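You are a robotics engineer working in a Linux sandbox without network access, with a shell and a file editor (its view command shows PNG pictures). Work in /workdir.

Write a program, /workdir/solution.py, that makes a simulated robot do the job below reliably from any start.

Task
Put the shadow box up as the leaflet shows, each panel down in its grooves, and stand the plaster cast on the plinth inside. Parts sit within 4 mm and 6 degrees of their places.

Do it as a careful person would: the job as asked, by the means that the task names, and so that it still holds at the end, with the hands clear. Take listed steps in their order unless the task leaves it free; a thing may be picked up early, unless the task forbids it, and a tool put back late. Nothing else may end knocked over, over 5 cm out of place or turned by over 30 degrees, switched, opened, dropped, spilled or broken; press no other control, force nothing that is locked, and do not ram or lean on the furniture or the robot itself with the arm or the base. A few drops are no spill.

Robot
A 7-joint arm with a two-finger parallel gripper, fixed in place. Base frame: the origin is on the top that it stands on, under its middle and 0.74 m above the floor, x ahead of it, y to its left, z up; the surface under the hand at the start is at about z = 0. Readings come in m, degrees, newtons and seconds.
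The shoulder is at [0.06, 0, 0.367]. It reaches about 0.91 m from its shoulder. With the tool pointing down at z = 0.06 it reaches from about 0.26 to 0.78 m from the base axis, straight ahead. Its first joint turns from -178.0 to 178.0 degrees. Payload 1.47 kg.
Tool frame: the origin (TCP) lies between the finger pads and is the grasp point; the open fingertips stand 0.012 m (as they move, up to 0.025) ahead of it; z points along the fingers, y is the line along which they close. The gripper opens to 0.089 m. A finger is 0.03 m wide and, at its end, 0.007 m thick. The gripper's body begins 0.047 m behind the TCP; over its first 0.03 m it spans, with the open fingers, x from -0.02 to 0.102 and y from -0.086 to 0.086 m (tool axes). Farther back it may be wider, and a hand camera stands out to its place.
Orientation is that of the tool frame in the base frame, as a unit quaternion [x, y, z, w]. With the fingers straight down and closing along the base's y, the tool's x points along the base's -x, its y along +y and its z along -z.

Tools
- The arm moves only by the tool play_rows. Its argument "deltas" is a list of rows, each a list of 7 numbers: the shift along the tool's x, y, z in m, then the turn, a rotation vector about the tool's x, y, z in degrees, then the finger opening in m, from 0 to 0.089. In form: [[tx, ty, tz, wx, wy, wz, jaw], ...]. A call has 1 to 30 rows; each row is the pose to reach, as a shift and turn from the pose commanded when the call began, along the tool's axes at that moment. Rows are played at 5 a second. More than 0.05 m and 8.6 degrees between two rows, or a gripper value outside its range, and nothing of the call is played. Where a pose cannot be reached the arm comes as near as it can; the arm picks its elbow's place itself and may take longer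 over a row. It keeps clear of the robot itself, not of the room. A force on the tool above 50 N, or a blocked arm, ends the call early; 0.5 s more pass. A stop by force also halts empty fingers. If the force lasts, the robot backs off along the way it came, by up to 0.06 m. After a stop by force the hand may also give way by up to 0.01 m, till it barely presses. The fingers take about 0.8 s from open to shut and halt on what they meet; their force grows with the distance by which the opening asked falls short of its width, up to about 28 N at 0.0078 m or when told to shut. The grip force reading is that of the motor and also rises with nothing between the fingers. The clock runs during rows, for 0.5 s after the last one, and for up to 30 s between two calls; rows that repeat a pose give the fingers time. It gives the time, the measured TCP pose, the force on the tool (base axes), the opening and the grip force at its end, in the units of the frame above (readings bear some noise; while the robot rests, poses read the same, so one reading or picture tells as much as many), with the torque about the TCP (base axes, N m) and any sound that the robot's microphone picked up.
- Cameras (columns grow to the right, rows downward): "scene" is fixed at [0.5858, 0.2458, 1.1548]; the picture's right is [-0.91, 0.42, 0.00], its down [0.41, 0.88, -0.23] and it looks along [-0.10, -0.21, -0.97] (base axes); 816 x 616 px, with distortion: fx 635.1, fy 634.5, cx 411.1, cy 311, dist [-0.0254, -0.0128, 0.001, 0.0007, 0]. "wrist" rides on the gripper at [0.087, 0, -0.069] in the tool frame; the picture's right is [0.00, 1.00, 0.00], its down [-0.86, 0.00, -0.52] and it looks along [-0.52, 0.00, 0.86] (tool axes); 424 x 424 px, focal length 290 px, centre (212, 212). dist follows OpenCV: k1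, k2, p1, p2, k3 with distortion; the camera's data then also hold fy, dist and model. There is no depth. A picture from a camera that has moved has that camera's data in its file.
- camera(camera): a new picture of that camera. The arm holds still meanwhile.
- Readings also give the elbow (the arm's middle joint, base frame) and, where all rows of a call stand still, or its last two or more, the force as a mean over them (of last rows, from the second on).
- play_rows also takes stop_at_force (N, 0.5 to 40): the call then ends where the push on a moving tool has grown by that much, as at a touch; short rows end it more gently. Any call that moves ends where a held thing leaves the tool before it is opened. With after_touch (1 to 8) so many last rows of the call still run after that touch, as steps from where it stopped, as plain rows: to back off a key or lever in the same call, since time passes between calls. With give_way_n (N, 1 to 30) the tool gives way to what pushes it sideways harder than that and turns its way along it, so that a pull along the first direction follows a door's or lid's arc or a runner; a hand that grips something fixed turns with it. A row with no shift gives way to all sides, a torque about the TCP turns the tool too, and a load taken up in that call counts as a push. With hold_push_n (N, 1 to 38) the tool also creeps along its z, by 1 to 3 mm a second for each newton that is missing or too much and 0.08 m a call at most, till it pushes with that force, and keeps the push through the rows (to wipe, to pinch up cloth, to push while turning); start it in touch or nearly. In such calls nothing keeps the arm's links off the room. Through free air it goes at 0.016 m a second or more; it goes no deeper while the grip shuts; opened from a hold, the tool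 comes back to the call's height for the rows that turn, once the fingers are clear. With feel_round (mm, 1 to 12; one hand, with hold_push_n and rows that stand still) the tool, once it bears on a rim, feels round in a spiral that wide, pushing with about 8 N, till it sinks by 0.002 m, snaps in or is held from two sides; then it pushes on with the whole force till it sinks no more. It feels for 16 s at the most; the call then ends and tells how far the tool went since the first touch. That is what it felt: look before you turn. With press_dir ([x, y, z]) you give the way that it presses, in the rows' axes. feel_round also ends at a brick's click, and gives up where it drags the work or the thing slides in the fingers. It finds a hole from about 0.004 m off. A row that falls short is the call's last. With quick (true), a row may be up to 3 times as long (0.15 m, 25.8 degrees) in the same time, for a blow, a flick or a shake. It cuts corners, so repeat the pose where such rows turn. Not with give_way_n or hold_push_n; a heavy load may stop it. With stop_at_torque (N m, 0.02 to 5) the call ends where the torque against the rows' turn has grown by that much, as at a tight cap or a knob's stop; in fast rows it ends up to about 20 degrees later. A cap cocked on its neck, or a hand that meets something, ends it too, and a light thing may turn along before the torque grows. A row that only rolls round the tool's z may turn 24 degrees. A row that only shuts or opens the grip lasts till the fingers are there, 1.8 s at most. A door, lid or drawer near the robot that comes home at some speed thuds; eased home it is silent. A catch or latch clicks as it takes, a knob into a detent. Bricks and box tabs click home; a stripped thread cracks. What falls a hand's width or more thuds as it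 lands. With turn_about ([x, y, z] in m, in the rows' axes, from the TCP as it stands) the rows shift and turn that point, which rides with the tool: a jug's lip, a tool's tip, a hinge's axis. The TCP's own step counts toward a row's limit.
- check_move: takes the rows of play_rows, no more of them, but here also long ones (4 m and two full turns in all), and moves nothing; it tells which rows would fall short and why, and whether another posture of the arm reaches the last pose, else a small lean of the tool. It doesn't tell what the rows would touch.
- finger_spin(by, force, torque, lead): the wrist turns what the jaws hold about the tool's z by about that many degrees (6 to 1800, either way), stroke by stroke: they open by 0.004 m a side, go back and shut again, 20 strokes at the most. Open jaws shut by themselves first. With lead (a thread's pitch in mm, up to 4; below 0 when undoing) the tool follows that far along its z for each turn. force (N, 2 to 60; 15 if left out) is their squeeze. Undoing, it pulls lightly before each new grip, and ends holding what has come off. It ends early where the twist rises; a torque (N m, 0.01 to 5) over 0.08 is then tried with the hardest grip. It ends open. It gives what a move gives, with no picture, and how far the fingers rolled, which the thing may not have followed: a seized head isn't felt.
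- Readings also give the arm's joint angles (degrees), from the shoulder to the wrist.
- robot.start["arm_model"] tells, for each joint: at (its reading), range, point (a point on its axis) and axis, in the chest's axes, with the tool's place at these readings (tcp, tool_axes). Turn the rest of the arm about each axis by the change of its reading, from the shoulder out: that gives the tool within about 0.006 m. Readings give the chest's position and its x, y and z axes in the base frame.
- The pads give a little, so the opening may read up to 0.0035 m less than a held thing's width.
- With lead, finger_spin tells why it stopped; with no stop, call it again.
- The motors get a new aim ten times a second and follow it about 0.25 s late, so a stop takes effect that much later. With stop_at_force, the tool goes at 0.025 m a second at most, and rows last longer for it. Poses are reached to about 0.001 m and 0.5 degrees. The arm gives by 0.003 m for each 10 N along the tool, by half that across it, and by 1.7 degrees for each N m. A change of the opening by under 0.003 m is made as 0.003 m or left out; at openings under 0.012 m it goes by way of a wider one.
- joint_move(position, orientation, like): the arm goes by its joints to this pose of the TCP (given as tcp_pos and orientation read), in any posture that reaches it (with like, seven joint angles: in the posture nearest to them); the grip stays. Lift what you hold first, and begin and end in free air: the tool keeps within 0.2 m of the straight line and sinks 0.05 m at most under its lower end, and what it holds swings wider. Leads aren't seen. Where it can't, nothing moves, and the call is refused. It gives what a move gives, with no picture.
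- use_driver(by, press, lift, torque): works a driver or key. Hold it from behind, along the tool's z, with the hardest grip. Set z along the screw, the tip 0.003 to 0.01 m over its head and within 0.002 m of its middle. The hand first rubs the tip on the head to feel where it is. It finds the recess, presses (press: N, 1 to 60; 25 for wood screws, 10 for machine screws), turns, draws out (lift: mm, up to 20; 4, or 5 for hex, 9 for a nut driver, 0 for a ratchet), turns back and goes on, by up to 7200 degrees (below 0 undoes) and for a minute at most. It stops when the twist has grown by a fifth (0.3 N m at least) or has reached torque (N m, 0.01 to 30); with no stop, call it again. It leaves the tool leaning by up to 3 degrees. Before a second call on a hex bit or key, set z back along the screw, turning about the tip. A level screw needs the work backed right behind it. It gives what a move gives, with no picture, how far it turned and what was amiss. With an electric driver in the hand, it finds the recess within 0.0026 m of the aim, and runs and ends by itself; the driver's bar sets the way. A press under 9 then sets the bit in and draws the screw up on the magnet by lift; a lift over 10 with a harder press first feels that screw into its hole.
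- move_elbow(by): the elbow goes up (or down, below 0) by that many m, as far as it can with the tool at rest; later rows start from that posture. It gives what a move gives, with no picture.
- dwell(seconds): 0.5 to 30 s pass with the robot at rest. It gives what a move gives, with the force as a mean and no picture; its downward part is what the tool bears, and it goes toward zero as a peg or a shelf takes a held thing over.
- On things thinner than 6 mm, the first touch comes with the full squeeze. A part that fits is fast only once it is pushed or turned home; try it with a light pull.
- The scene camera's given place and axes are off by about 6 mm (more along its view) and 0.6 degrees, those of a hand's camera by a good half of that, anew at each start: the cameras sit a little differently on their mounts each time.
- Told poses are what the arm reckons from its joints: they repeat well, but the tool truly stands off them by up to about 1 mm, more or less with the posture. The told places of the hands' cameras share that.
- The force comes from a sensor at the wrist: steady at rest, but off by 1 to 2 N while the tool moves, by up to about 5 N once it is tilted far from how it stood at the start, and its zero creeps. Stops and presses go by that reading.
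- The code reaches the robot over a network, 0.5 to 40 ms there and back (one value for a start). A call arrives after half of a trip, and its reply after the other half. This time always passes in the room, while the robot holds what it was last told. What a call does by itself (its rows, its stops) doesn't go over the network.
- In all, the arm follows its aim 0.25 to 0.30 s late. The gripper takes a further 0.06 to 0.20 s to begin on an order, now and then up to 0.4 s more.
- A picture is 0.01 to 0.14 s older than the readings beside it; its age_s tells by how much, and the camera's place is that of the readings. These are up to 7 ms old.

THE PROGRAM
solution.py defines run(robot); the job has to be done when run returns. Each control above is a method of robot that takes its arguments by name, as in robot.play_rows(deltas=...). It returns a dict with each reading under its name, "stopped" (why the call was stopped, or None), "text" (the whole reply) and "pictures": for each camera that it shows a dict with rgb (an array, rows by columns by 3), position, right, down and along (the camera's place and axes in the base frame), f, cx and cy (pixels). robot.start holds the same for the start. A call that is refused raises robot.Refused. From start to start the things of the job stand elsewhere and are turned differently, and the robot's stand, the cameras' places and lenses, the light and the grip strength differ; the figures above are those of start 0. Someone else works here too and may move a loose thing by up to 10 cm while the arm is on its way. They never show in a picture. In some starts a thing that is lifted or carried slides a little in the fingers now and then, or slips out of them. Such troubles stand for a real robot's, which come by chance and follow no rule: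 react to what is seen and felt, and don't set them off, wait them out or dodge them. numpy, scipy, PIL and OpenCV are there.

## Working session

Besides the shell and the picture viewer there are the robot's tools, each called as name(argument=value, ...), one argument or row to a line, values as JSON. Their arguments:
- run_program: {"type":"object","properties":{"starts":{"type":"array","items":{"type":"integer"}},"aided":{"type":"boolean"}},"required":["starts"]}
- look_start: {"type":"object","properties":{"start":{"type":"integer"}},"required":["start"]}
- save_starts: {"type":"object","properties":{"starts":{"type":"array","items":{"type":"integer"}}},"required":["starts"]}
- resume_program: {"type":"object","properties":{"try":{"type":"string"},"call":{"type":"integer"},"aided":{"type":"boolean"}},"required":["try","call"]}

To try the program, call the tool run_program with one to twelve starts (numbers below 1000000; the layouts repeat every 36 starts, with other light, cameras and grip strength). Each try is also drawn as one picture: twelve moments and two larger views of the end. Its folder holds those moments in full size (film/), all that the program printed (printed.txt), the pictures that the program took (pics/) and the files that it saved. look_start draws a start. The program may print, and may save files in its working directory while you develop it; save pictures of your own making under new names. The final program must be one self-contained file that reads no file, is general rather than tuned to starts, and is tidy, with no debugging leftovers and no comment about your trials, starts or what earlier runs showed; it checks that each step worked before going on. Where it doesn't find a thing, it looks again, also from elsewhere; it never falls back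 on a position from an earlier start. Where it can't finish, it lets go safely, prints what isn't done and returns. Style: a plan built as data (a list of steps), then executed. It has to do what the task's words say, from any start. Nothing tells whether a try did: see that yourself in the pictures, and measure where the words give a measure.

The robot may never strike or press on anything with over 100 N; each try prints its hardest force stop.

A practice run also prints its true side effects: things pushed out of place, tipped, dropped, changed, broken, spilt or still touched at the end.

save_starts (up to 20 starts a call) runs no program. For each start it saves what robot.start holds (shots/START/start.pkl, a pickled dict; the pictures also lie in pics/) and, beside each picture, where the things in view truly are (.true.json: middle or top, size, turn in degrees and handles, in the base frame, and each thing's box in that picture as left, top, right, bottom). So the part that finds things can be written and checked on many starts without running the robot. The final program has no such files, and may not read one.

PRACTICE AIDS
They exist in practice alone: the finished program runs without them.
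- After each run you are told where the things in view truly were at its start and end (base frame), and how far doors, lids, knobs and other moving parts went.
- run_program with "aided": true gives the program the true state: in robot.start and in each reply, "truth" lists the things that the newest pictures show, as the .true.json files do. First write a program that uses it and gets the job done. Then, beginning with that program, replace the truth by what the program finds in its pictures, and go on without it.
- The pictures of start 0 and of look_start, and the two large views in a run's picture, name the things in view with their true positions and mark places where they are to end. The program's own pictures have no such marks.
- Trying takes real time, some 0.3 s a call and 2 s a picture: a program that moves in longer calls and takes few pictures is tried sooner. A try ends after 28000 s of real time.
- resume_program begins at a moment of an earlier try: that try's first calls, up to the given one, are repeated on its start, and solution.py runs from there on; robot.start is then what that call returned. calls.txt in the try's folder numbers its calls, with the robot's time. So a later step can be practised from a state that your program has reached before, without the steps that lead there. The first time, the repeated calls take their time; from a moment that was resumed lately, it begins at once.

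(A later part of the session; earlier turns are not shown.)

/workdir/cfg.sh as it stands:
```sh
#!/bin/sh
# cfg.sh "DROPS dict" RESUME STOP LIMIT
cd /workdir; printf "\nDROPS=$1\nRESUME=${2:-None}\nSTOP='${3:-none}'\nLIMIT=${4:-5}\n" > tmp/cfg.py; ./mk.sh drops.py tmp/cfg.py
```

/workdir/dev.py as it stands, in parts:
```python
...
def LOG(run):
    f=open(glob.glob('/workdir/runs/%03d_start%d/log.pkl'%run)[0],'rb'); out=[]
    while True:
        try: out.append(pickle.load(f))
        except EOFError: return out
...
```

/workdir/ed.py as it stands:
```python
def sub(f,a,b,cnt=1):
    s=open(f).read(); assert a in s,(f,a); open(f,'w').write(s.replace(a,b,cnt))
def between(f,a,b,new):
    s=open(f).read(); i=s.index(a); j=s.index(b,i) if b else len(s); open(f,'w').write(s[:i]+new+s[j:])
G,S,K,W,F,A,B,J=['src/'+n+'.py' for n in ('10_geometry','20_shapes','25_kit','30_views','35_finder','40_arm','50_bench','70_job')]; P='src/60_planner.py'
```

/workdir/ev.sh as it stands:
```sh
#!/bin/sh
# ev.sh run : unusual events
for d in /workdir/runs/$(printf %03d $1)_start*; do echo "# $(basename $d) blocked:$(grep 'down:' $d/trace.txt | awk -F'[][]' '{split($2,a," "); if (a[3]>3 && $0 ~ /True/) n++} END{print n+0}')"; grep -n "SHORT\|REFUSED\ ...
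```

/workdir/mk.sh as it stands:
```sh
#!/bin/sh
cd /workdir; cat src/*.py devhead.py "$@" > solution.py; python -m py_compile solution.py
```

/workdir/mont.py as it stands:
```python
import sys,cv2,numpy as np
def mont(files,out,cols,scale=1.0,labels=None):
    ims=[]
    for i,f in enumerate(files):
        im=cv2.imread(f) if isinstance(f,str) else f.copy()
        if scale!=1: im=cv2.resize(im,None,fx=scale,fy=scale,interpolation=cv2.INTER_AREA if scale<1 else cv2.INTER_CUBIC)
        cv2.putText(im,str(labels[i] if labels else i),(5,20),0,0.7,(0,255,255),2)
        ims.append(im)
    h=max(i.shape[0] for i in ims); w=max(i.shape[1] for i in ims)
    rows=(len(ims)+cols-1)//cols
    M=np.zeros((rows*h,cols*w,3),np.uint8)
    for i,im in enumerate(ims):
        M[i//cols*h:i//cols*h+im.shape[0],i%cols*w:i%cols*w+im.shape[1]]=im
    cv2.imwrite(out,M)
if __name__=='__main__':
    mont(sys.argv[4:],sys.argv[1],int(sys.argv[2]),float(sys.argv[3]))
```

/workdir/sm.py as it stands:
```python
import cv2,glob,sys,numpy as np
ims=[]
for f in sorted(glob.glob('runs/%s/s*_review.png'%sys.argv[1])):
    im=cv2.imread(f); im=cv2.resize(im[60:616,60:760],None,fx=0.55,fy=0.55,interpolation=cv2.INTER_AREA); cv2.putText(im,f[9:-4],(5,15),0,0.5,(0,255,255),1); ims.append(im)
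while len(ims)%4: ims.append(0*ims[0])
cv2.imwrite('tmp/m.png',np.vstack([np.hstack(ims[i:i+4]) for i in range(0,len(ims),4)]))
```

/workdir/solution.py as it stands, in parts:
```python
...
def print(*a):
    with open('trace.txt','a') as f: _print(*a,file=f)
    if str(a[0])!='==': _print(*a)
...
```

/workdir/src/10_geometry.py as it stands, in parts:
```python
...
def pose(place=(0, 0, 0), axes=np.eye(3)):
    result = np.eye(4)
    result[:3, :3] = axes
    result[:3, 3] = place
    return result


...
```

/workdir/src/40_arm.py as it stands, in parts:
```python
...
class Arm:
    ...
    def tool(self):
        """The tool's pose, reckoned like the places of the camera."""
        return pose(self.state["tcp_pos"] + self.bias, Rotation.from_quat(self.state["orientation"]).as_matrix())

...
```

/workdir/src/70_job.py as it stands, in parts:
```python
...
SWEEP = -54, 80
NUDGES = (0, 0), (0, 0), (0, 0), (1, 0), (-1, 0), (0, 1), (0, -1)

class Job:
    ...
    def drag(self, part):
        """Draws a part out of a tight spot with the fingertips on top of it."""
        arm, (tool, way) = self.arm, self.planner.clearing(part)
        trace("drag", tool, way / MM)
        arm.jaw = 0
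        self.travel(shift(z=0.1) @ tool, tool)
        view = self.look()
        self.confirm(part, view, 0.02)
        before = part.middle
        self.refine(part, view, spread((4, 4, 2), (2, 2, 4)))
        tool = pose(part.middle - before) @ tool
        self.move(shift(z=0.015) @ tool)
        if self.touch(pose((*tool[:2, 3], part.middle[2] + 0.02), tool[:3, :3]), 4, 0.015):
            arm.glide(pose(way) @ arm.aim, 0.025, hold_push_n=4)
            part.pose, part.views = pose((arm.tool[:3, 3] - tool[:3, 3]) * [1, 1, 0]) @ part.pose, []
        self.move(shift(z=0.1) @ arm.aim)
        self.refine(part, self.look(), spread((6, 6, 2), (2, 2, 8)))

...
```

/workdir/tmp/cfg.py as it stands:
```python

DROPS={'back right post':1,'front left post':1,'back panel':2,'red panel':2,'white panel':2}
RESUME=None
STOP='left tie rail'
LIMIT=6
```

View /workdir/tmp/m.png

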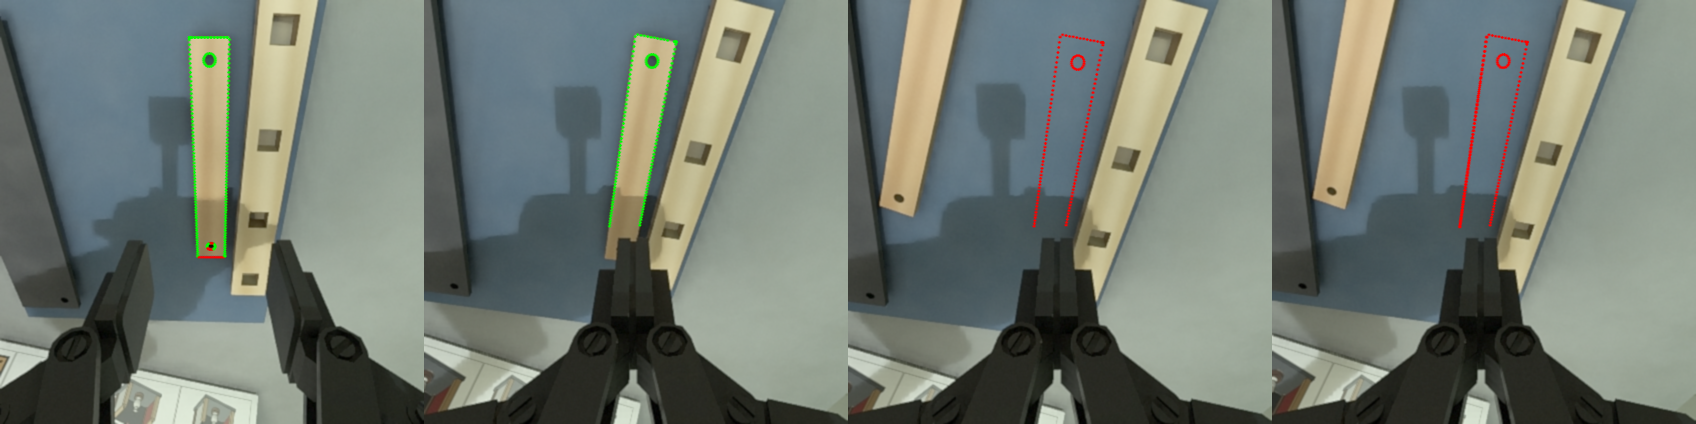

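```bash
cd /workdir; python - <<'EOF'
from ed import *
sub(J,"""            part.pose, part.views = pose((arm.tool[:3, 3] - tool[:3, 3]) * [1, 1, 0]) @ part.pose, []
""","""        part.pose, part.views = pose((arm.tool[:3, 3] - tool[:3, 3]) * [1, 1, 0]) @ part.pose, []
""")
sub(J,"NUDGES = (0, 0), (0, 0), (0, 0), (1, 0), (-1, 0), (0, 1), (0, -1)","NUDGES = (0, 0), (0, 0), (0, 0), (1, 0), (-1, 0), (0, 1), (0, -1), (2, 0), (-2, 0)")
EOF
./mk.sh
```

```text
(no output)
```

run_program(
  starts=[152,158,160,163,166,170,174,175],
  aided=true,
)

```text
start 152: the simulator could not run this start; take another

start 158: the simulator could not run this start; take another

start 160: the simulator could not run this start; take another

start 163: the simulator could not run this start; take another

start 166: the simulator could not run this start; take another

start 170: the simulator could not run this start; take another

start 174: the simulator could not run this start; take another

start 175: the simulator could not run this start; take another
```

```bash
cd /workdir; ls -la solution.py; python -c "import solution; print('imports', callable(solution.run))"; ls runs | tail -12; df -h /workdir | tail -1; du -sh runs
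```

```text
-rw-r--r-- 1 agent agent 101633 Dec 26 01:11 solution.py
imports True
033_start146
033_start147
033_start148
033_start168
034_start152
034_start158
034_start160
034_start163
034_start166
034_start170
034_start174
034_start175
/dev/vda        252G  3.5G   78G   5% /
2.0G	runs
```

run_program(
  starts=[188],
  aided=true,
)

```text
start 188: the program ran to its end; ended at 497 s after 287 calls; force stops 0; side effects: none; picture: runs/035_start188/film.png
truly, at the start (base frame, m): stage floor middle [0.419, -0.174, 0.014], turned 83.0 degrees; corner post middle [0.497, -0.574, 0.099], turned 92.0 degrees; corner post middle [0.367, -0.578, 0.099], turned 92.0 degrees; end post middle [0.432, -0.576, 0.099], turned 92.0 degrees; end post middle [0.302, -0.58, 0.099], turned 92.0 degrees; back panel middle [0.315, 0.208, 0.083], turned 180.0 degrees; side panel middle [0.315, 0.118, 0.083], turned 180.0 degrees; side panel middle [0.315, 0.028, 0.083], turned 180.0 degrees; tie rail middle [0.347, -0.509, 0.011], turned 180.0 degrees; tie rail middle [0.393, -0.459, 0.011], turned -178.0 degrees; roof shade middle [0.371, -0.384, 0.017], turned -178.0 degrees; turning plinth middle [0.492, 0.098, 0.017], turned 135.0 degrees; plaster cast middle [0.345, 0.17, 0.052], turned -176.0 degrees; parts board middle [0.374, -0.474, 0.011], turned 92.0 degrees; leaflet middle [-0.027, -0.428, 0.133], turned 76.0 degrees
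truly, at the end (base frame, m): stage floor middle [0.419, -0.174, 0.014], turned 83.0 degrees; corner post middle [0.36, -0.056, 0.096], turned -7.0 degrees; corner post middle [0.335, -0.275, 0.096], turned 83.0 degrees; end post middle [0.478, -0.291, 0.096], turned -97.0 degrees; end post middle [0.503, -0.073, 0.096], turned -97.0 degrees; back panel middle [0.348, -0.165, 0.093], turned -96.0 degrees; side panel middle [0.407, -0.283, 0.093], turned 174.0 degrees; tie rail middle [0.432, -0.065, 0.173], turned -7.0 degrees; tie rail middle [0.407, -0.283, 0.173], turned -6.0 degrees; roof shade middle [0.364, -0.168, 0.181], turned 84.0 degrees; turning plinth middle [0.431, -0.176, 0.029], turned 114.0 degrees; plaster cast middle [0.431, -0.176, 0.08], turned -78.0 degrees; parts board middle [0.355, 0.12, 0.014], turned 90.0 degrees
```

```bash
cd /workdir; ls runs/034_start152 runs/034_start175 | head -20; tail -3 runs/034_start152/trace.txt 2>/dev/null | cut -c1-150; du -sh runs/033_start144/* | sort -h | tail -4; rm -rf runs/0[0-2]*/pics runs/030*/pics; du -sh runs; ./ev.sh 35
```

```text
runs/034_start152:
log.pkl
pics
printed.txt
solution.py
trace.txt
v000.pkl
v001.pkl
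v002.pkl
v003.pkl
v004.pkl
v005.pkl
v006.pkl
v007.pkl
v008.pkl
v009.pkl
v010.pkl
v011.pkl
v012.pkl

  t42 v12    fit: share 0.59 sup 181 [ 313.35 114.36 156.99 0.21 2.8 -179.88]
  t42 v12 find: back panel 0.9537 [311.26 207.99 157.34 -0.06 -0.08 1.2 ]
  t42 v12    fit: share 0.48 sup 177 [311.64 205.91 156.95 1.12 -0.03 0.7 ]
312K	runs/033_start144/log.pkl
1.3M	runs/033_start144/film.png
2.9M	runs/033_start144/film
19M	runs/033_start144/pics
1.4G	runs
# 035_start188 blocked:0
```

run_program(
  starts=[158,160,163,166,170],
  aided=true,
)

```text
start 158: the program ran to its end; ended at 555 s after 333 calls; force stops 0; side effects: none; picture: runs/036_start158/film.png
truly, at the start (base frame, m): stage floor middle [0.427, 0.089, 0.014], turned -38.0 degrees; corner post middle [0.787, -0.12, 0.099], turned 135.0 degrees; corner post middle [0.695, -0.212, 0.099], turned 135.0 degrees; end post middle [0.741, -0.166, 0.099], turned 135.0 degrees; end post middle [0.649, -0.258, 0.099], turned 135.0 degrees; back panel middle [0.115, 0.359, 0.083], turned -141.0 degrees; side panel middle [0.171, 0.289, 0.083], turned -141.0 degrees; side panel middle [0.228, 0.219, 0.083], turned -141.0 degrees; tie rail middle [0.662, -0.187, 0.011], turned -132.0 degrees; tie rail middle [0.595, -0.325, 0.01], turned 123.0 degrees; roof shade middle [0.564, -0.068, 0.017], turned -135.0 degrees; turning plinth middle [0.368, 0.32, 0.017], turned 53.0 degrees; plaster cast middle [0.26, 0.372, 0.052], turned -54.0 degrees; parts board middle [0.201, 0.316, 0.014], turned 129.0 degrees
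truly, at the end (base frame, m): stage floor middle [0.427, 0.089, 0.014], turned -38.0 degrees; corner post middle [0.558, 0.078, 0.096], turned -128.0 degrees; corner post middle [0.386, 0.214, 0.096], turned -38.0 degrees; end post middle [0.469, -0.035, 0.096], turned 142.0 degrees; end post middle [0.296, 0.101, 0.096], turned 142.0 degrees; back panel middle [0.473, 0.146, 0.093], turned 142.0 degrees; side panel middle [0.514, 0.022, 0.093], turned -128.0 degrees; tie rail middle [0.514, 0.021, 0.173], turned -128.0 degrees; tie rail middle [0.341, 0.158, 0.173], turned -128.0 degrees; roof shade middle [0.462, 0.134, 0.181], turned -39.0 degrees; turning plinth middle [0.42, 0.08, 0.029], turned -106.0 degrees; plaster cast middle [0.42, 0.08, 0.08], turned 68.0 degrees; parts board middle [0.201, 0.316, 0.014], turned 129.0 degrees
plaster cast: the cast has been moved

start 160: the program ran to its end; ended at 457 s after 279 calls; force stops 0; side effects: none; picture: runs/036_start160/film.png
truly, at the start (base frame, m): stage floor middle [0.357, -0.14, 0.014], turned 1.0 degrees; corner post middle [0.5, -0.54, 0.099], turned 99.0 degrees; corner post middle [0.371, -0.561, 0.099], turned 99.0 degrees; end post middle [0.435, -0.55, 0.099], turned 99.0 degrees; end post middle [0.307, -0.572, 0.099], turned 99.0 degrees; back panel middle [0.318, 0.239, 0.083], turned -176.0 degrees; side panel middle [0.323, 0.149, 0.083], turned -176.0 degrees; side panel middle [0.329, 0.06, 0.083], turned -176.0 degrees; tie rail middle [0.391, -0.495, 0.011], turned -171.0 degrees; tie rail middle [0.386, -0.426, 0.011], turned -176.0 degrees; roof shade middle [0.35, -0.368, 0.017], turned -171.0 degrees; turning plinth middle [0.495, 0.271, 0.017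], turned 27.0 degrees; plaster cast middle [0.444, 0.139, 0.052], turned 93.0 degrees; parts board middle [0.363, 0.154, 0.014], turned 94.0 degrees
truly, at the end (base frame, m): stage floor middle [0.357, -0.14, 0.014], turned 1.0 degrees; corner post middle [0.466, -0.066, 0.096], turned -89.0 degrees; corner post middle [0.246, -0.071, 0.096], turned 1.0 degrees; end post middle [0.249, -0.215, 0.096], turned -179.0 degrees; end post middle [0.469, -0.21, 0.096], turned -179.0 degrees; back panel middle [0.356, -0.069, 0.093], turned -178.0 degrees; side panel middle [0.247, -0.144, 0.093], turned 91.0 degrees; side panel middle [0.467, -0.139, 0.093], turned -89.0 degrees; tie rail middle [0.248, -0.144, 0.173], turned 91.0 degrees; tie rail middle [0.467, -0.138, 0.173], turned -89.0 degrees; roof shade middle [0.357, -0.084, 0.181], turned 1.0 degrees; turning plinth middle [0.357, -0.152, 0.029], turned 149.0 degrees; plaster cast middle [0.357, -0.152, 0.08], turned 65.0 degrees; parts board middle [0.363, 0.154, 0.014], turned 94.0 degrees

start 163: the program ran to its end; ended at 483 s after 282 calls; force stops 0; side effects: none; picture: runs/036_start163/film.png
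truly, at the start (base frame, m): stage floor middle [0.36, -0.109, 0.014], turned -3.0 degrees; corner post middle [0.496, -0.549, 0.099], turned 87.0 degrees; corner post middle [0.366, -0.542, 0.099], turned 87.0 degrees; end post middle [0.431, -0.546, 0.099], turned 87.0 degrees; end post middle [0.302, -0.539, 0.099], turned 87.0 degrees; back panel middle [0.325, 0.266, 0.083], turned 178.0 degrees; side panel middle [0.322, 0.176, 0.083], turned 178.0 degrees; side panel middle [0.319, 0.086, 0.083], turned 178.0 degrees; tie rail middle [0.362, -0.497, 0.011], turned -177.0 degrees; tie rail middle [0.367, -0.43, 0.011], turned -9.0 degrees; roof shade middle [0.386, -0.349, 0.017], turned 177.0 degrees; turning plinth middle [0.488, 0.298, 0.017], turned -73.0 degrees; plaster cast middle [0.453, 0.133, 0.052], turned 132.0 degrees; parts board middle [0.382, -0.439, 0.011], turned 87.0 degrees
truly, at the end (base frame, m): stage floor middle [0.36, -0.109, 0.014], turned -3.0 degrees; corner post middle [0.474, -0.043, 0.096], turned -93.0 degrees; corner post middle [0.254, -0.031, 0.096], turned -3.0 degrees; end post middle [0.246, -0.174, 0.096], turned 177.0 degrees; end post middle [0.466, -0.187, 0.096], turned 176.0 degrees; back panel middle [0.365, -0.037, 0.093], turned 177.0 degrees; side panel middle [0.251, -0.102, 0.093], turned 87.0 degrees; side panel middle [0.47, -0.115, 0.093], turned -93.0 degrees; tie rail middle [0.471, -0.115, 0.173], turned -93.0 degrees; tie rail middle [0.251, -0.103, 0.173], turned -93.0 degrees; roof shade middle [0.364, -0.053, 0.181], turned -3.0 degrees; turning plinth middle [0.36, -0.121, 0.029], turned 43.0 degrees; plaster cast middle [0.36, -0.121, 0.08], turned -111.0 degrees; parts board middle [0.362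, 0.177, 0.014], turned 88.0 degrees

start 166: the program ran to its end; ended at 459 s after 273 calls; force stops 0; side effects: none; picture: runs/036_start166/film.png
truly, at the start (base frame, m): stage floor middle [0.361, -0.119, 0.014], turned 173.0 degrees; corner post middle [0.454, -0.537, 0.099], turned 89.0 degrees; corner post middle [0.324, -0.534, 0.099], turned 89.0 degrees; end post middle [0.389, -0.536, 0.099], turned 89.0 degrees; end post middle [0.259, -0.533, 0.099], turned 89.0 degrees; back panel middle [0.315, 0.258, 0.083], turned 180.0 degrees; side panel middle [0.315, 0.168, 0.083], turned 180.0 degrees; side panel middle [0.315, 0.078, 0.083], turned 180.0 degrees; tie rail middle [0.356, -0.473, 0.011], turned 179.0 degrees; tie rail middle [0.265, -0.419, 0.011], turned 177.0 degrees; roof shade middle [0.338, -0.34, 0.017], turned 179.0 degrees; turning plinth middle [0.522, 0.139, 0.015], turned 36.0 degrees; plaster cast middle [0.504, 0.238, 0.052], turned -116.0 degrees; parts board middle [0.336, -0.43, 0.011], turned 89.0 degrees; leaflet middle [0.015, -0.387, 0.133], turned 95.0 degrees
truly, at the end (base frame, m): stage floor middle [0.361, -0.119, 0.014], turned 173.0 degrees; corner post middle [0.462, -0.203, 0.096], turned 173.0 degrees; corner post middle [0.243, -0.177, 0.096], turned 83.0 degrees; end post middle [0.478, -0.06, 0.096], turned -7.0 degrees; end post middle [0.26, -0.034, 0.096], turned -7.0 degrees; side panel middle [0.47, -0.132, 0.093], turned 83.0 degrees; side panel middle [0.251, -0.105, 0.093], turned 83.0 degrees; tie rail middle [0.252, -0.105, 0.173], turned -97.0 degrees; tie rail middle [0.47, -0.132, 0.173], turned 84.0 degrees; roof shade middle [0.355, -0.174, 0.181], turned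 173.0 degrees; turning plinth middle [0.362, -0.107, 0.029], turned -18.0 degrees; plaster cast middle [0.363, -0.106, 0.08], turned -3.0 degrees; parts board middle [0.336, -0.43, 0.011], turned 89.0 degrees

start 170: the program ran to its end; ended at 520 s after 312 calls; force stops 0; side effects: none; picture: runs/036_start170/film.png
truly, at the start (base frame, m): stage floor middle [0.352, -0.241, 0.014], turned 94.0 degrees; corner post middle [0.476, -0.65, 0.099], turned 85.0 degrees; corner post middle [0.346, -0.639, 0.099], turned 85.0 degrees; end post middle [0.411, -0.644, 0.099], turned 85.0 degrees; end post middle [0.281, -0.633, 0.099], turned 85.0 degrees; back panel middle [0.326, 0.155, 0.083], turned -177.0 degrees; side panel middle [0.331, 0.065, 0.083], turned -177.0 degrees; side panel middle [0.336, -0.025, 0.083], turned -177.0 degrees; tie rail middle [0.249, -0.565, 0.011], turned -16.0 degrees; tie rail middle [0.341, -0.513, 0.011], turned -4.0 degrees; roof shade middle [0.373, -0.446, 0.017], turned 175.0 degrees; turning plinth middle [0.464, 0.022, 0.017], turned 5.0 degrees; plaster cast middle [0.304, 0.276, 0.023], turned -174.0 degrees; leaflet middle [0.002, -0.404, 0.133], turned 94.0 degrees; parts board middle [0.365, -0.536, 0.011], turned 85.0 degrees
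truly, at the end (base frame, m): stage floor middle [0.353, -0.241, 0.014], turned 94.0 degrees; corner post middle [0.273, -0.138, 0.096], turned 4.0 degrees; corner post middle [0.29, -0.357, 0.096], turned 94.0 degrees; end post middle [0.416, -0.126, 0.096], turned -85.0 degrees; end post middle [0.433, -0.346, 0.096], turned -85.0 degrees; back panel middle [0.281, -0.248, 0.093], turned 95.0 degrees; side panel middle [0.362, -0.351, 0.093], turned 4.0 degrees; side panel middle [0.345, -0.132, 0.093], turned 5.0 degrees; tie rail middle [0.344, -0.132, 0.173], turned 4.0 degrees; tie rail middle [0.361, -0.351, 0.173], turned -175.0 degrees; roof shade middle [0.298, -0.246, 0.181], turned 94.0 degrees; turning plinth middle [0.365, -0.24, 0.029], turned 117.0 degrees; plaster cast middle [0.366, -0.24, 0.08], turned -70.0 degrees; leaflet middle [0.002, -0.404, 0.133], turned 94.0 degrees; parts board middle [0.365, -0.536, 0.011], turned 85.0 degrees
```

```bash
cd /workdir; ./ev.sh 36; ./cfg.sh "{'plinth':1,'left tie rail':1,'right tie rail':1,'roof shade':1}" None none 7
```

```text
# 036_start158 blocked:3
118:plaster cast: the cast has been moved
174:  t341 v48 SLID: True [ 1.11 -0.25 -0.84 -0.06 -2.26 -0.06]
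241:  t485 v64 drag: [ 662.38 -186.29 40.42 155.88 90. 0. ] [-34.47  28.93   0.  ]
# 036_start160 blocked:0
# 036_start163 blocked:1
# 036_start166 blocked:0
# 036_start170 blocked:3
176:  t353 v47 SLID: True [-1.39 0.29 7.6 0.14 2.67 -0.17]
```

run_program(
  starts=[149,150,151,155],
  aided=true,
)

```text
start 149: the program ran to its end; ended at 581 s after 348 calls; force stops 0; side effects: none; picture: runs/037_start149/film.png
truly, at the start (base frame, m): stage floor middle [0.383, -0.239, 0.014], turned -172.0 degrees; corner post middle [0.451, -0.616, 0.099], turned 94.0 degrees; corner post middle [0.321, -0.624, 0.099], turned 94.0 degrees; end post middle [0.386, -0.62, 0.099], turned 94.0 degrees; end post middle [0.256, -0.628, 0.099], turned 94.0 degrees; back panel middle [0.32, 0.151, 0.083], turned 179.0 degrees; side panel middle [0.318, 0.061, 0.083], turned 179.0 degrees; side panel middle [0.316, -0.029, 0.083], turned 179.0 degrees; tie rail middle [0.347, -0.56, 0.011], turned -176.0 degrees; tie rail middle [0.208, -0.641, 0.011], turned 98.0 degrees; roof shade middle [0.319, -0.429, 0.017], turned -176.0 degrees; turning plinth middle [0.523, -0.026, 0.015], turned -78.0 degrees; plaster cast middle [0.44, 0.066, 0.052], turned 124.0 degrees; parts board middle [0.358, 0.062, 0.014], turned 89.0 degrees
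truly, at the end (base frame, m): stage floor middle [0.386, -0.24, 0.014], turned -171.0 degrees; corner post middle [0.288, -0.329, 0.096], turned 99.0 degrees; corner post middle [0.506, -0.293, 0.096], turned -169.0 degrees; end post middle [0.265, -0.186, 0.096], turned 9.0 degrees; end post middle [0.483, -0.151, 0.096], turned 9.0 degrees; back panel middle [0.397, -0.311, 0.093], turned 9.0 degrees; side panel middle [0.494, -0.222, 0.093], turned 99.0 degrees; side panel middle [0.277, -0.258, 0.093], turned -81.0 degrees; tie rail middle [0.495, -0.222, 0.173], turned 99.0 degrees; tie rail middle [0.277, -0.258, 0.173], turned 99.0 degrees; roof shade middle [0.349, -0.366, 0.007], turned -171.0 degrees; turning plinth middle [0.384, -0.228, 0.029], turned 32.0 degrees; plaster cast middle [0.383, -0.228, 0.08], turned -31.0 degrees
DROP plinth 21 23 0.0
plinth: the plinth slipped out of the fingers
DROP left tie rail 21 22 0.0
left tie rail: the tie rail slipped out of the fingers
DROP right tie rail 27 31 0.0
right tie rail: the tie rail slipped out of the fingers
right tie rail: the tie rail isn't where it was
DROP roof shade 8 16 0.0
roof shade: the roof shade slipped out of the fingers
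roof shade: there is no way to take the roof shade
roof shade: there is no way to take the roof shade
roof shade: there is no way to take the roof shade
roof shade: there is no way to take the roof shade
roof shade: there is no way to take the roof shade
roof shade: there is no way to take the roof shade
enough at roof shade

start 150: the program crashed; ended at 469 s after 283 calls; force stops 0; side effects: none; picture: runs/037_start150/film.png
truly, at the start (base frame, m): stage floor middle [0.368, -0.227, 0.014], turned -23.0 degrees; corner post middle [0.492, -0.634, 0.099], turned 90.0 degrees; corner post middle [0.362, -0.634, 0.099], turned 90.0 degrees; end post middle [0.427, -0.634, 0.099], turned 90.0 degrees; end post middle [0.297, -0.633, 0.099], turned 90.0 degrees; back panel middle [0.33, 0.151, 0.083], turned 179.0 degrees; side panel middle [0.329, 0.061, 0.083], turned 179.0 degrees; side panel middle [0.328, -0.029, 0.083], turned 179.0 degrees; tie rail middle [0.363, -0.573, 0.011], turned 165.0 degrees; tie rail middle [0.392, -0.516, 0.011], turned 180.0 degrees; roof shade middle [0.373, -0.44, 0.017], turned 180.0 degrees; turning plinth middle [0.456, -0.029, 0.017], turned -143.0 degrees; plaster cast middle [0.501, 0.117, 0.052], turned -31.0 degrees; leaflet middle [-0.014, -0.441, 0.133], turned 106.0 degrees; parts board middle [0.372, -0.53, 0.011], turned 90.0 degrees
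truly, at the end (base frame, m): stage floor middle [0.368, -0.227, 0.014], turned -23.0 degrees; corner post middle [0.5, -0.197, 0.097], turned -113.0 degrees; corner post middle [0.297, -0.112, 0.097], turned -23.0 degrees; end post middle [0.438, -0.344, 0.097], turned 157.0 degrees; end post middle [0.238, -0.252, 0.096], turned 157.0 degrees; back panel middle [0.398, -0.155, 0.092], turned 157.0 degrees; side panel middle [0.266, -0.185, 0.093], turned 67.0 degrees; side panel middle [0.47, -0.27, 0.106], turned -112.0 degrees; tie rail middle [0.363, -0.573, 0.011], turned 165.0 degrees; tie rail middle [0.266, -0.187, 0.174], turned 67.0 degrees; roof shade middle [0.373, -0.44, 0.017], turned 180.0 degrees; turning plinth middle [0.363, -0.239, 0.029], turned 82.0 degrees; plaster cast middle [0.363, -0.239, 0.08], turned -59.0 degrees
DROP plinth 16 17 0.0
plinth: the plinth slipped out of the fingers
plinth: the plinth slipped out of the fingers
DROP left tie rail 22 23 0.0
left tie rail: the tie rail slipped out of the fingers
plinth: there is no way to take the plinth
plinth: there is no way to take the plinth
plinth: there is no way to take the plinth
plinth: there is no way to take the plinth
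plinth: there is no way to take the plinth
plinth: there is no way to take the plinth
plinth: there is no way to take the plinth
Traceback (most recent call last):
  File "solution.py", line 2029, in run
    try: job.work()
         ~~~~~~~~^^
  File "solution.py", line 1901, in work
    raise Trouble(f"the {step.name} couldn't be fitted")
<run_path>.Trouble: the plinth couldn't be fitted

start 151: the program ran to its end; ended at 430 s after 258 calls; force stops 0; side effects: none; picture: runs/037_start151/film.png
truly, at the start (base frame, m): stage floor middle [0.422, -0.228, 0.014], turned -67.0 degrees; corner post middle [0.47, -0.644, 0.099], turned 97.0 degrees; corner post middle [0.341, -0.659, 0.099], turned 97.0 degrees; end post middle [0.406, -0.652, 0.099], turned 97.0 degrees; end post middle [0.277, -0.667, 0.099], turned 97.0 degrees; back panel middle [0.315, 0.158, 0.083], turned 180.0 degrees; side panel middle [0.315, 0.068, 0.083], turned 180.0 degrees; side panel middle [0.315, -0.022, 0.083], turned 180.0 degrees; tie rail middle [0.387, -0.598, 0.011], turned 20.0 degrees; tie rail middle [0.357, -0.538, 0.011], turned -173.0 degrees; roof shade middle [0.328, -0.465, 0.017], turned -173.0 degrees; turning plinth middle [0.519, 0.059, 0.016], turned -29.0 degrees; plaster cast middle [0.49, 0.179, 0.052], turned -123.0 degrees; parts board middle [0.339, -0.555, 0.011], turned 97.0 degrees; leaflet middle [0.029, -0.452, 0.133], turned 91.0 degrees
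truly, at the end (base frame, m): stage floor middle [0.422, -0.228, 0.014], turned -67.0 degrees; corner post middle [0.531, -0.301, 0.096], turned -157.0 degrees; corner post middle [0.446, -0.099, 0.096], turned -67.0 degrees; end post middle [0.399, -0.358, 0.096], turned 112.0 degrees; end post middle [0.313, -0.155, 0.096], turned 113.0 degrees; back panel middle [0.489, -0.201, 0.093], turned 113.0 degrees; side panel middle [0.38, -0.127, 0.093], turned -157.0 degrees; side panel middle [0.466, -0.329, 0.093], turned -157.0 degrees; tie rail middle [0.387, -0.598, 0.011], turned 20.0 degrees; tie rail middle [0.361, -0.403, 0.005], turned -174.0 degrees; roof shade middle [0.328, -0.463, 0.017], turned -173.0 degrees; turning plinth middle [0.411, -0.233, 0.029], turned -77.0 degrees; plaster cast middle [0.412, -0.233, 0.08], turned 170.0 degrees
DROP plinth 19 26 0.0
plinth: the plinth slipped out of the fingers
DROP left tie rail 8 25 0.0
left tie rail: the tie rail slipped out of the fingers
left tie rail: there is no way to take the tie rail
left tie rail: there is no way to take the tie rail
left tie rail: there is no way to take the tie rail
left tie rail: there is no way to take the tie rail
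left tie rail: there is no way to take the tie rail
left tie rail: there is no way to take the tie rail
enough at left tie rail

start 155: the program ran to its end; ended at 438 s after 284 calls; force stops 0; side effects: none; picture: runs/037_start155/film.png
truly, at the start (base frame, m): stage floor middle [0.449, 0.089, 0.014], turned -123.0 degrees; corner post middle [0.806, -0.102, 0.099], turned 140.0 degrees; corner post middle [0.722, -0.201, 0.099], turned 140.0 degrees; end post middle [0.764, -0.152, 0.099], turned 140.0 degrees; end post middle [0.681, -0.251, 0.099], turned 140.0 degrees; back panel middle [0.135, 0.348, 0.083], turned -142.0 degrees; side panel middle [0.191, 0.278, 0.083], turned -142.0 degrees; side panel middle [0.247, 0.207, 0.083], turned -142.0 degrees; tie rail middle [0.713, -0.099, 0.011], turned 41.0 degrees; tie rail middle [0.58, -0.167, 0.011], turned 44.0 degrees; roof shade middle [0.58, -0.069, 0.017], turned -130.0 degrees; turning plinth middle [0.399, 0.305, 0.017], turned 57.0 degrees; plaster cast middle [0.273, 0.34, 0.052], turned -56.0 degrees; parts board middle [0.649, -0.127, 0.011], turned 140.0 degrees; leaflet middle [0.337, -0.355, 0.133], turned 120.0 degrees; parts board middle [0.221, 0.304, 0.014], turned 128.0 degrees
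truly, at the end (base frame, m): stage floor middle [0.449, 0.089, 0.014], turned -123.0 degrees; corner post middle [0.45, -0.043, 0.096], turned 147.0 degrees; corner post middle [0.569, 0.142, 0.096], turned -123.0 degrees; end post middle [0.329, 0.035, 0.096], turned 58.0 degrees; end post middle [0.449, 0.22, 0.096], turned 57.0 degrees; back panel middle [0.135, 0.348, 0.083], turned -142.0 degrees; side panel middle [0.191, 0.278, 0.083], turned -142.0 degrees; side panel middle [0.247, 0.207, 0.083], turned -142.0 degrees; tie rail middle [0.713, -0.099, 0.011], turned 41.0 degrees; tie rail middle [0.58, -0.167, 0.011], turned 44.0 degrees; roof shade middle [0.58, -0.069, 0.017], turned -130.0 degrees; turning plinth middle [0.434, 0.08, 0.035], turned -137.0 degrees; plaster cast middle [0.273, 0.34, 0.052], turned -56.0 degrees; parts board middle [0.649, -0.127, 0.011], turned 140.0 degrees; parts board middle [0.221, 0.304, 0.014], turned 128.0 degrees
DROP plinth 29 31 0.0
plinth: the plinth slipped out of the fingers
plinth: the plinth doesn't go into its place
plinth: the plinth has been moved
plinth: the plinth doesn't go into its place
enough at plinth
```

```bash
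cd /workdir; python sm.py '037*'; f(){ sed -n "/$2/,\$p" runs/037_start$1/trace.txt | grep -v "built\|still\|held:\|^==\|TRUTH" | cut -c1-130 | head -$3; }; echo 149; f 149 "DROP roof" 14; echo 150; f 150 "DROP left" 16; echo 151;  f 151 "DROP left" 12; echo 155; f 155 "DROP plinth" 26
```

```text
149
DROP roof shade 8 16 0.0
  t558 v76 LOST: time_s: 558.2; tcp_pos: [0.3384, -0.3509, 0.2311]; orientation: [-0.058, 0.998, -0.001, 0.001]; force: [0.2, -0.2
roof shade: the roof shade slipped out of the fingers
  t565 v79 review: tie rail share 0.78 sup 101 [-1.22 2.85 -1.48 0.04 -0.08 0.74]
  t565 v79 review: tie rail share 0.85 sup 130 [ 1.6 2.34 -1.56 -0.15 0.03 0.56]
  t565 v79 review: plinth share 0.36 sup 35 [-0.34 1.8 0.22 0.03 0.01 0. ]
  t565 v79 review: cast share 0.66 sup 22 [-0.95 0.23 0.06 -0.03 -0.07 -0. ]
  t565 v79 find: roof shade 1.3557 [ 344.8 -365.61 22.12 0.45 1.21 9.78]
  t565 v79    fit: share 0.70 sup 198 [ 348.11 -365.37 10.15 -0.85 -4.27 -170.92]
  t565 v79 choose: inf None None None
roof shade: there is no way to take the roof shade
  t565 v79 choose: inf None None None
roof shade: there is no way to take the roof shade
  t565 v79 choose: inf None None None
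150
DROP left tie rail 22 23 0.0
  t459 v62 LOST: time_s: 458.8; tcp_pos: [0.2661, -0.1863, 0.253]; orientation: [-0.553, 0.833, 0.0, 0.0]; force: [-0.1, -0.2, 0.0
left tie rail: the tie rail slipped out of the fingers
  t460 v62 REFUSED: [ 239.95 -344.71 460. 140. -73.12 44.14]
  t466 v65 review: roof shade share 0.65 sup 191 [-0.27 -0.55 0. -0.02 0.01 0.17]
  t466 v65 review: tie rail share 0.79 sup 69 [-0.74 -0.56 1.24 0.08 -0.2 0.15]
  t466 v65 review: plinth share 0.24 sup 48 [-4.97 0.89 0. -0.01 0.01 -0. ]
  t466 v65 review: cast share 0.57 sup 32 [ 0.83 1.52 -0.02 0.16 -0.01 -0. ]
  t466 v65 find: tie rail 1.5004 [ 263.06 -188.99 183.26 -5.86 -0.88 67.89]
  t466 v65    fit: share 0.91 sup 80 [ 264.13 -188.87 179.88 -5.61 -0.16 67.74]
  t466 v65 find: plinth 0.3546 [ 1.7 -259.56 34.2 94.39 11.07 7.69]
  t466 v65    fit: share 0.65 sup 22 [ -0.56 -258.42 35.23 92.24 10.51 7.5 ]
  t466 v65 choose: inf None None None
plinth: there is no way to take the plinth
  t466 v65 choose: inf None None None
plinth: there is no way to take the plinth
151
DROP left tie rail 8 25 0.0
  t416 v56 LOST: time_s: 416.0; tcp_pos: [0.3653, -0.4086, 0.2467]; orientation: [0.995, 0.104, -0.003, 0.001]; force: [-0.2, -0.1
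left tie rail: the tie rail slipped out of the fingers
  t422 v59 review: roof shade share 0.74 sup 203 [-0.36 -2.44 -0.53 -0.09 0.04 -0.18]
  t422 v59 review: tie rail share 0.93 sup 96 [-1. 0.11 -0.23 0.05 0.1 -0.09]
  t422 v59 review: plinth share 0.58 sup 23 [-0.8 1.79 -0.13 0.01 0.02 -0. ]
  t422 v59 review: cast share 0.71 sup 28 [ 0.53 1.32 0.04 -0.02 -0.02 0. ]
  t422 v59 find: tie rail 2.1049 [ 388.3 -596.62 26.29 5.97 0.3 19.41]
  t422 v59    fit: share 0.92 sup 95 [ 388.57 -599.78 15.75 6.13 0.86 19.82]
  t422 v59 choose: inf None None None
left tie rail: there is no way to take the tie rail
  t422 v59 choose: inf None None None
155
DROP plinth 29 31 0.0
  t227 v31 LOST: time_s: 226.8; tcp_pos: [0.4391, 0.0941, 0.09]; orientation: [0.157, 0.988, 0.0, -0.002]; force: [-0.2, 0.0, 0.0]
plinth: the plinth slipped out of the fingers
  t235 v34 review: red panel share 0.91 sup 65 [-0.68 0.36 0.14 -0.03 0.12 0.05]
  t235 v34 review: back panel share 0.93 sup 13 [-0.09 -0.4 -0. 0.06 0.09 -0.19]
  t235 v34 review: white panel share 0.92 sup 102 [-0.87 0.23 0.45 -0.15 -0. -0.13]
  t235 v34 review: roof shade share 0.81 sup 165 [-0.07 0.39 -1.06 -0.3 -0.07 0.05]
  t235 v34 review: tie rail share 0.96 sup 72 [ 0.28 0.06 -0.84 0.03 -0.06 -0.08]
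  t235 v34 review: tie rail share 0.94 sup 67 [ 0.31 0.11 -0.68 0.04 -0.04 -0.01]
  t235 v34 review: cast share 0.82 sup 11 [-0.71 0.57 -0.06 0.05 0.09 0. ]
  t235 v34 find: plinth 2.0894 [433.19 90.42 48.3 2.55 -7.04 0.29]
  t235 v34    fit: share 0.76 sup 120 [432.25 87.77 48.4 11.55 -8.61 0.43]
  t235 v34 choose: 2.2719 [ 0. 0. 2. 90. 155.88 0. ] 0.0740 True
  t244 v35 pick: share 0.71 sup 286 [ 0.61 0.1 -1.13 0.65 -1.95 0.45]
  t247 v36 pick: share 0.72 sup 454 [-0.18 -0.22 -0.68 -0.46 0.01 -0. ]
  t252 v36 grip: 0.0608 [-0.1, 0.0, 0.3]
  t253 v36 lift: 0.0608 0.2000
  t259 v37 slid: share 0.22 sup 166 [10.67 1.47 -5.08 0.37 -5.23 -0.41] -30 -35
  t262 v37 down: [ 0.77 -0.02 14.87] [-0.1, 0.2, -0.4] False
  t264 v37 down: [-1.31 -0.22  8.74] [-0.1, -0.2, -0.2] True
  t266 v38 slid: share 0.29 sup 176 [ 3.53 -0.71 -6.83 -0.75 4.93 1.73] -20 -24
  t269 v38 down: [ 0.27  0.08 16.21] [0.1, 0.1, 0.6] False
  t270 v38 down: [-0.13  0.08 16.11] [-0.5, 0.1, 0.2] True
  t272 v39 slid: share 0.33 sup 184 [-3.58 1.1 -5.26 -0.5 4.33 -0.7 ] -13 -36
  t276 v39 down: [ 0.81 -0.23 15.68] [0.1, 0.3, -0.1] False
  t276 v39 down: [ 0.71 -0.23 15.58] [-0.3, 0.0, 0.6] True
```

View /workdir/tmp/m.png

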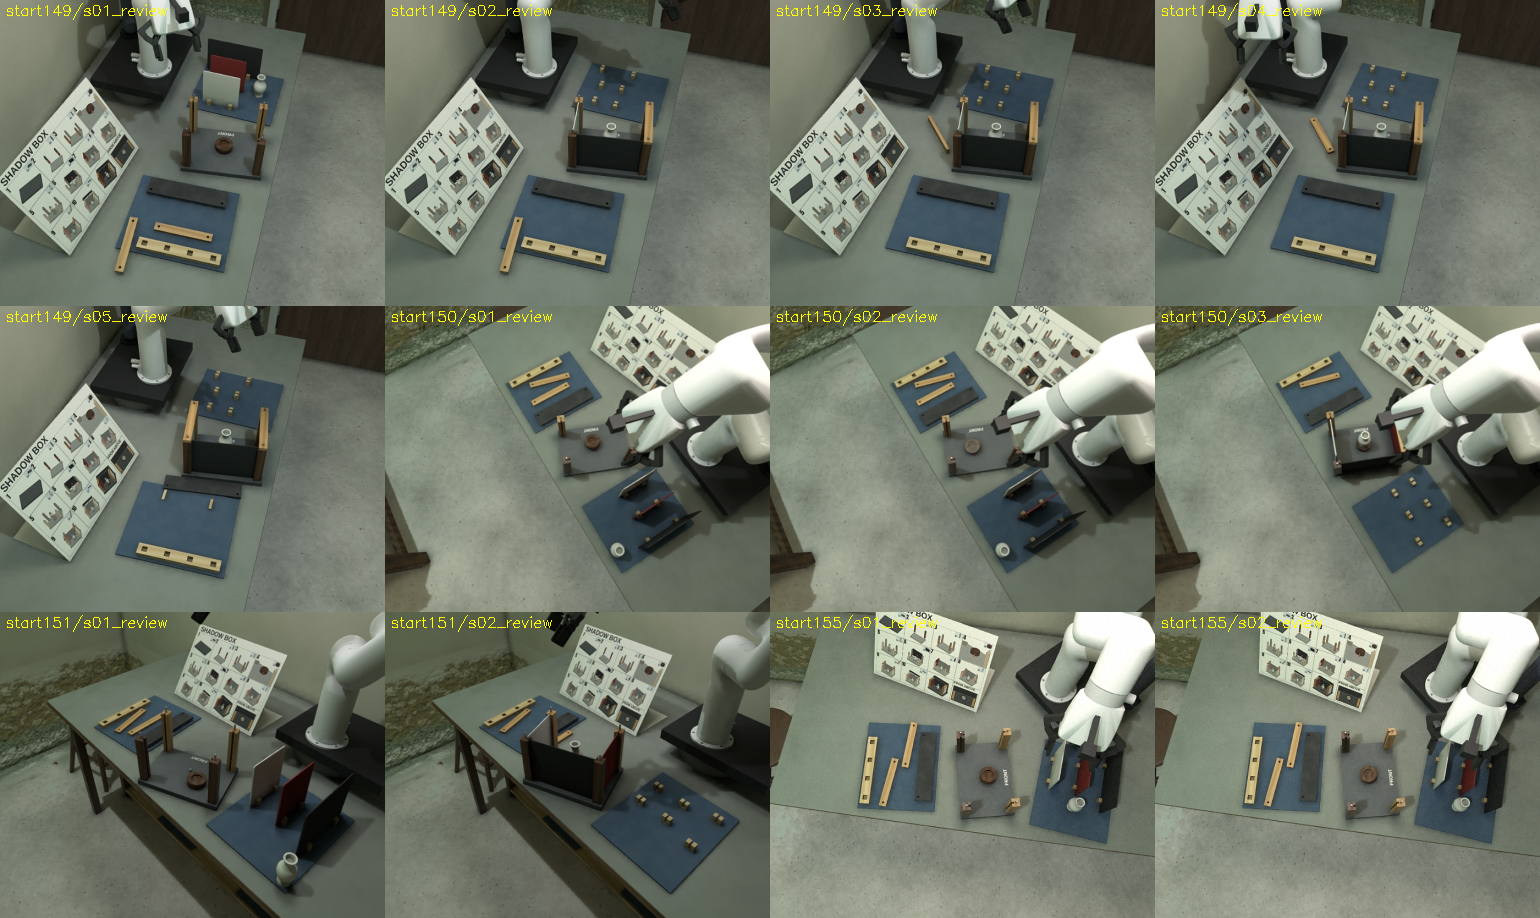

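```bash
cd /workdir; sed -n '/== white panel/,/DROP left/p' runs/037_start150/trace.txt | cut -c1-120; grep -h "down:.*True" runs/03[1-7]*/trace.txt | awk -F'[][]' '{split($2,a," "); if (a[3]>3) printf "%s ", a[3]}'; echo; python - <<'EOF'
from dev import *
import re
for f in sorted(glob.glob('runs/0[123]*/log.pkl')):
    r=tuple(map(int,re.findall(r'(\d+)_start(\d+)',f)[0]))
    L=LOG(r); g=None
    for n,k,x in L:
        if n=='play_rows' and np.abs(np.array(k['deltas'])[:,:6]).max()==0 and k['deltas'][0][6]==0: g=x
        if 'left the tool' in (x['stopped'] or '') and g: print(r,n,'w %.0f dt %.1f'%(g['opening']*1000,x['time_s']-g['time_s']),(np.array(x['tcp_pos'])-g['tcp_pos'])*1000//1)
EOF
```

```text
== white panel
  t402 v55 choose: 0.8910 [ 10. 0. -30. 180. 0. 0.] 0.0280 True
  t406 v56 still: share 0.60 sup 125 [ 0.24 1. -0.06 -0.27 -0.06 -0.42]
  t406 v56 pick: share 0.60 sup 126 [ 0.24 1.01 -0.02 -0.33 -0.04 -0.4 ]
  t408 v57 still: share 0.62 sup 138 [ 0.8 -0.24 -0.1 0. 0.07 0.18]
  t408 v57 pick: share 0.59 sup 264 [ 0.8 -0.13 -0. -0. 0.04 0.1 ]
  t414 v57 grip: 0.0040 [-0.2, 0.7, -0.1]
  t415 v57 lift: 0.0040 0.2000
  t420 v58 TRUTH: side panel [2.15 0.75 7.38] 3
  t420 v58 held: share 0.76 sup 123 [-0.56 -0.31 4.55 -0.02 0.75 -0.03]
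  t420 v58 slid: share 0.80 sup 112 [-0.32 -0.25 6.42 -0.03 2.13 -0.1 ] 46 45
  t420 v58 built: share 0.57 sup 613 [ 0.4 -0.09 -0.02 0.01 -0. 0.1 ]
  t424 v58 down: [  0.43   0.28 155.78] [-0.1, 0.1, -0.7] False
  t426 v58 down: [  0.32  -0.06 141.6 ] [-0.1, 0.0, -0.8] False
  t433 v58 down: [ 0.76  0.36 16.74] [0.2, 0.1, -1.1] True
  t436 v59 pick: share 0.66 sup 94 [ 0. -0.55 -0. 0.04 -0. -0. ]
== left tie rail
  t436 v59 choose: 0.5197 [ 0. 0. 17. 180. 0. 0.] 0.0360 True
  t442 v60 still: share 0.96 sup 167 [ 0.09 -0.16 -0.3 0. 0.02 0.04]
  t442 v60 pick: share 0.97 sup 168 [-0. -0.14 -1.37 0.4 0.66 0.05]
  t444 v61 still: share 0.92 sup 174 [ 0.21 0.13 0.1 0.02 -0.13 0. ]
  t444 v61 pick: share 0.93 sup 342 [ 0.02 0.08 0.01 0.34 -0.12 0.01]
  t447 v62 still: share 0.86 sup 200 [ 0.33 0.22 0.44 0.06 -0.09 0.01]
  t449 v62 grip: 0.0239 [-0.3, 0.2, -0.2]
  t450 v62 lift: 0.0239 0.6000
DROP left tie rail 22 23 0.0
13.52 149.45 8.53 24.89 18.88 19.11 18.79 18.91 5.26 5.06 5.58 5.63 23.7 146.93 149.83 147.7 8.78 7.3 5.37 4.04 10.08 4.38 16.74 8.74 16.11 15.58 16.38 13.79 14.01 13.16 9.36 13.9 15.48 15.58 16.2 15.57 16.06 15.92 15.68 15.23 14.96 Traceback (most recent call last):
  File "<stdin>", line 6, in <module>
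ValueError: too many values to unpack (expected 3)
```

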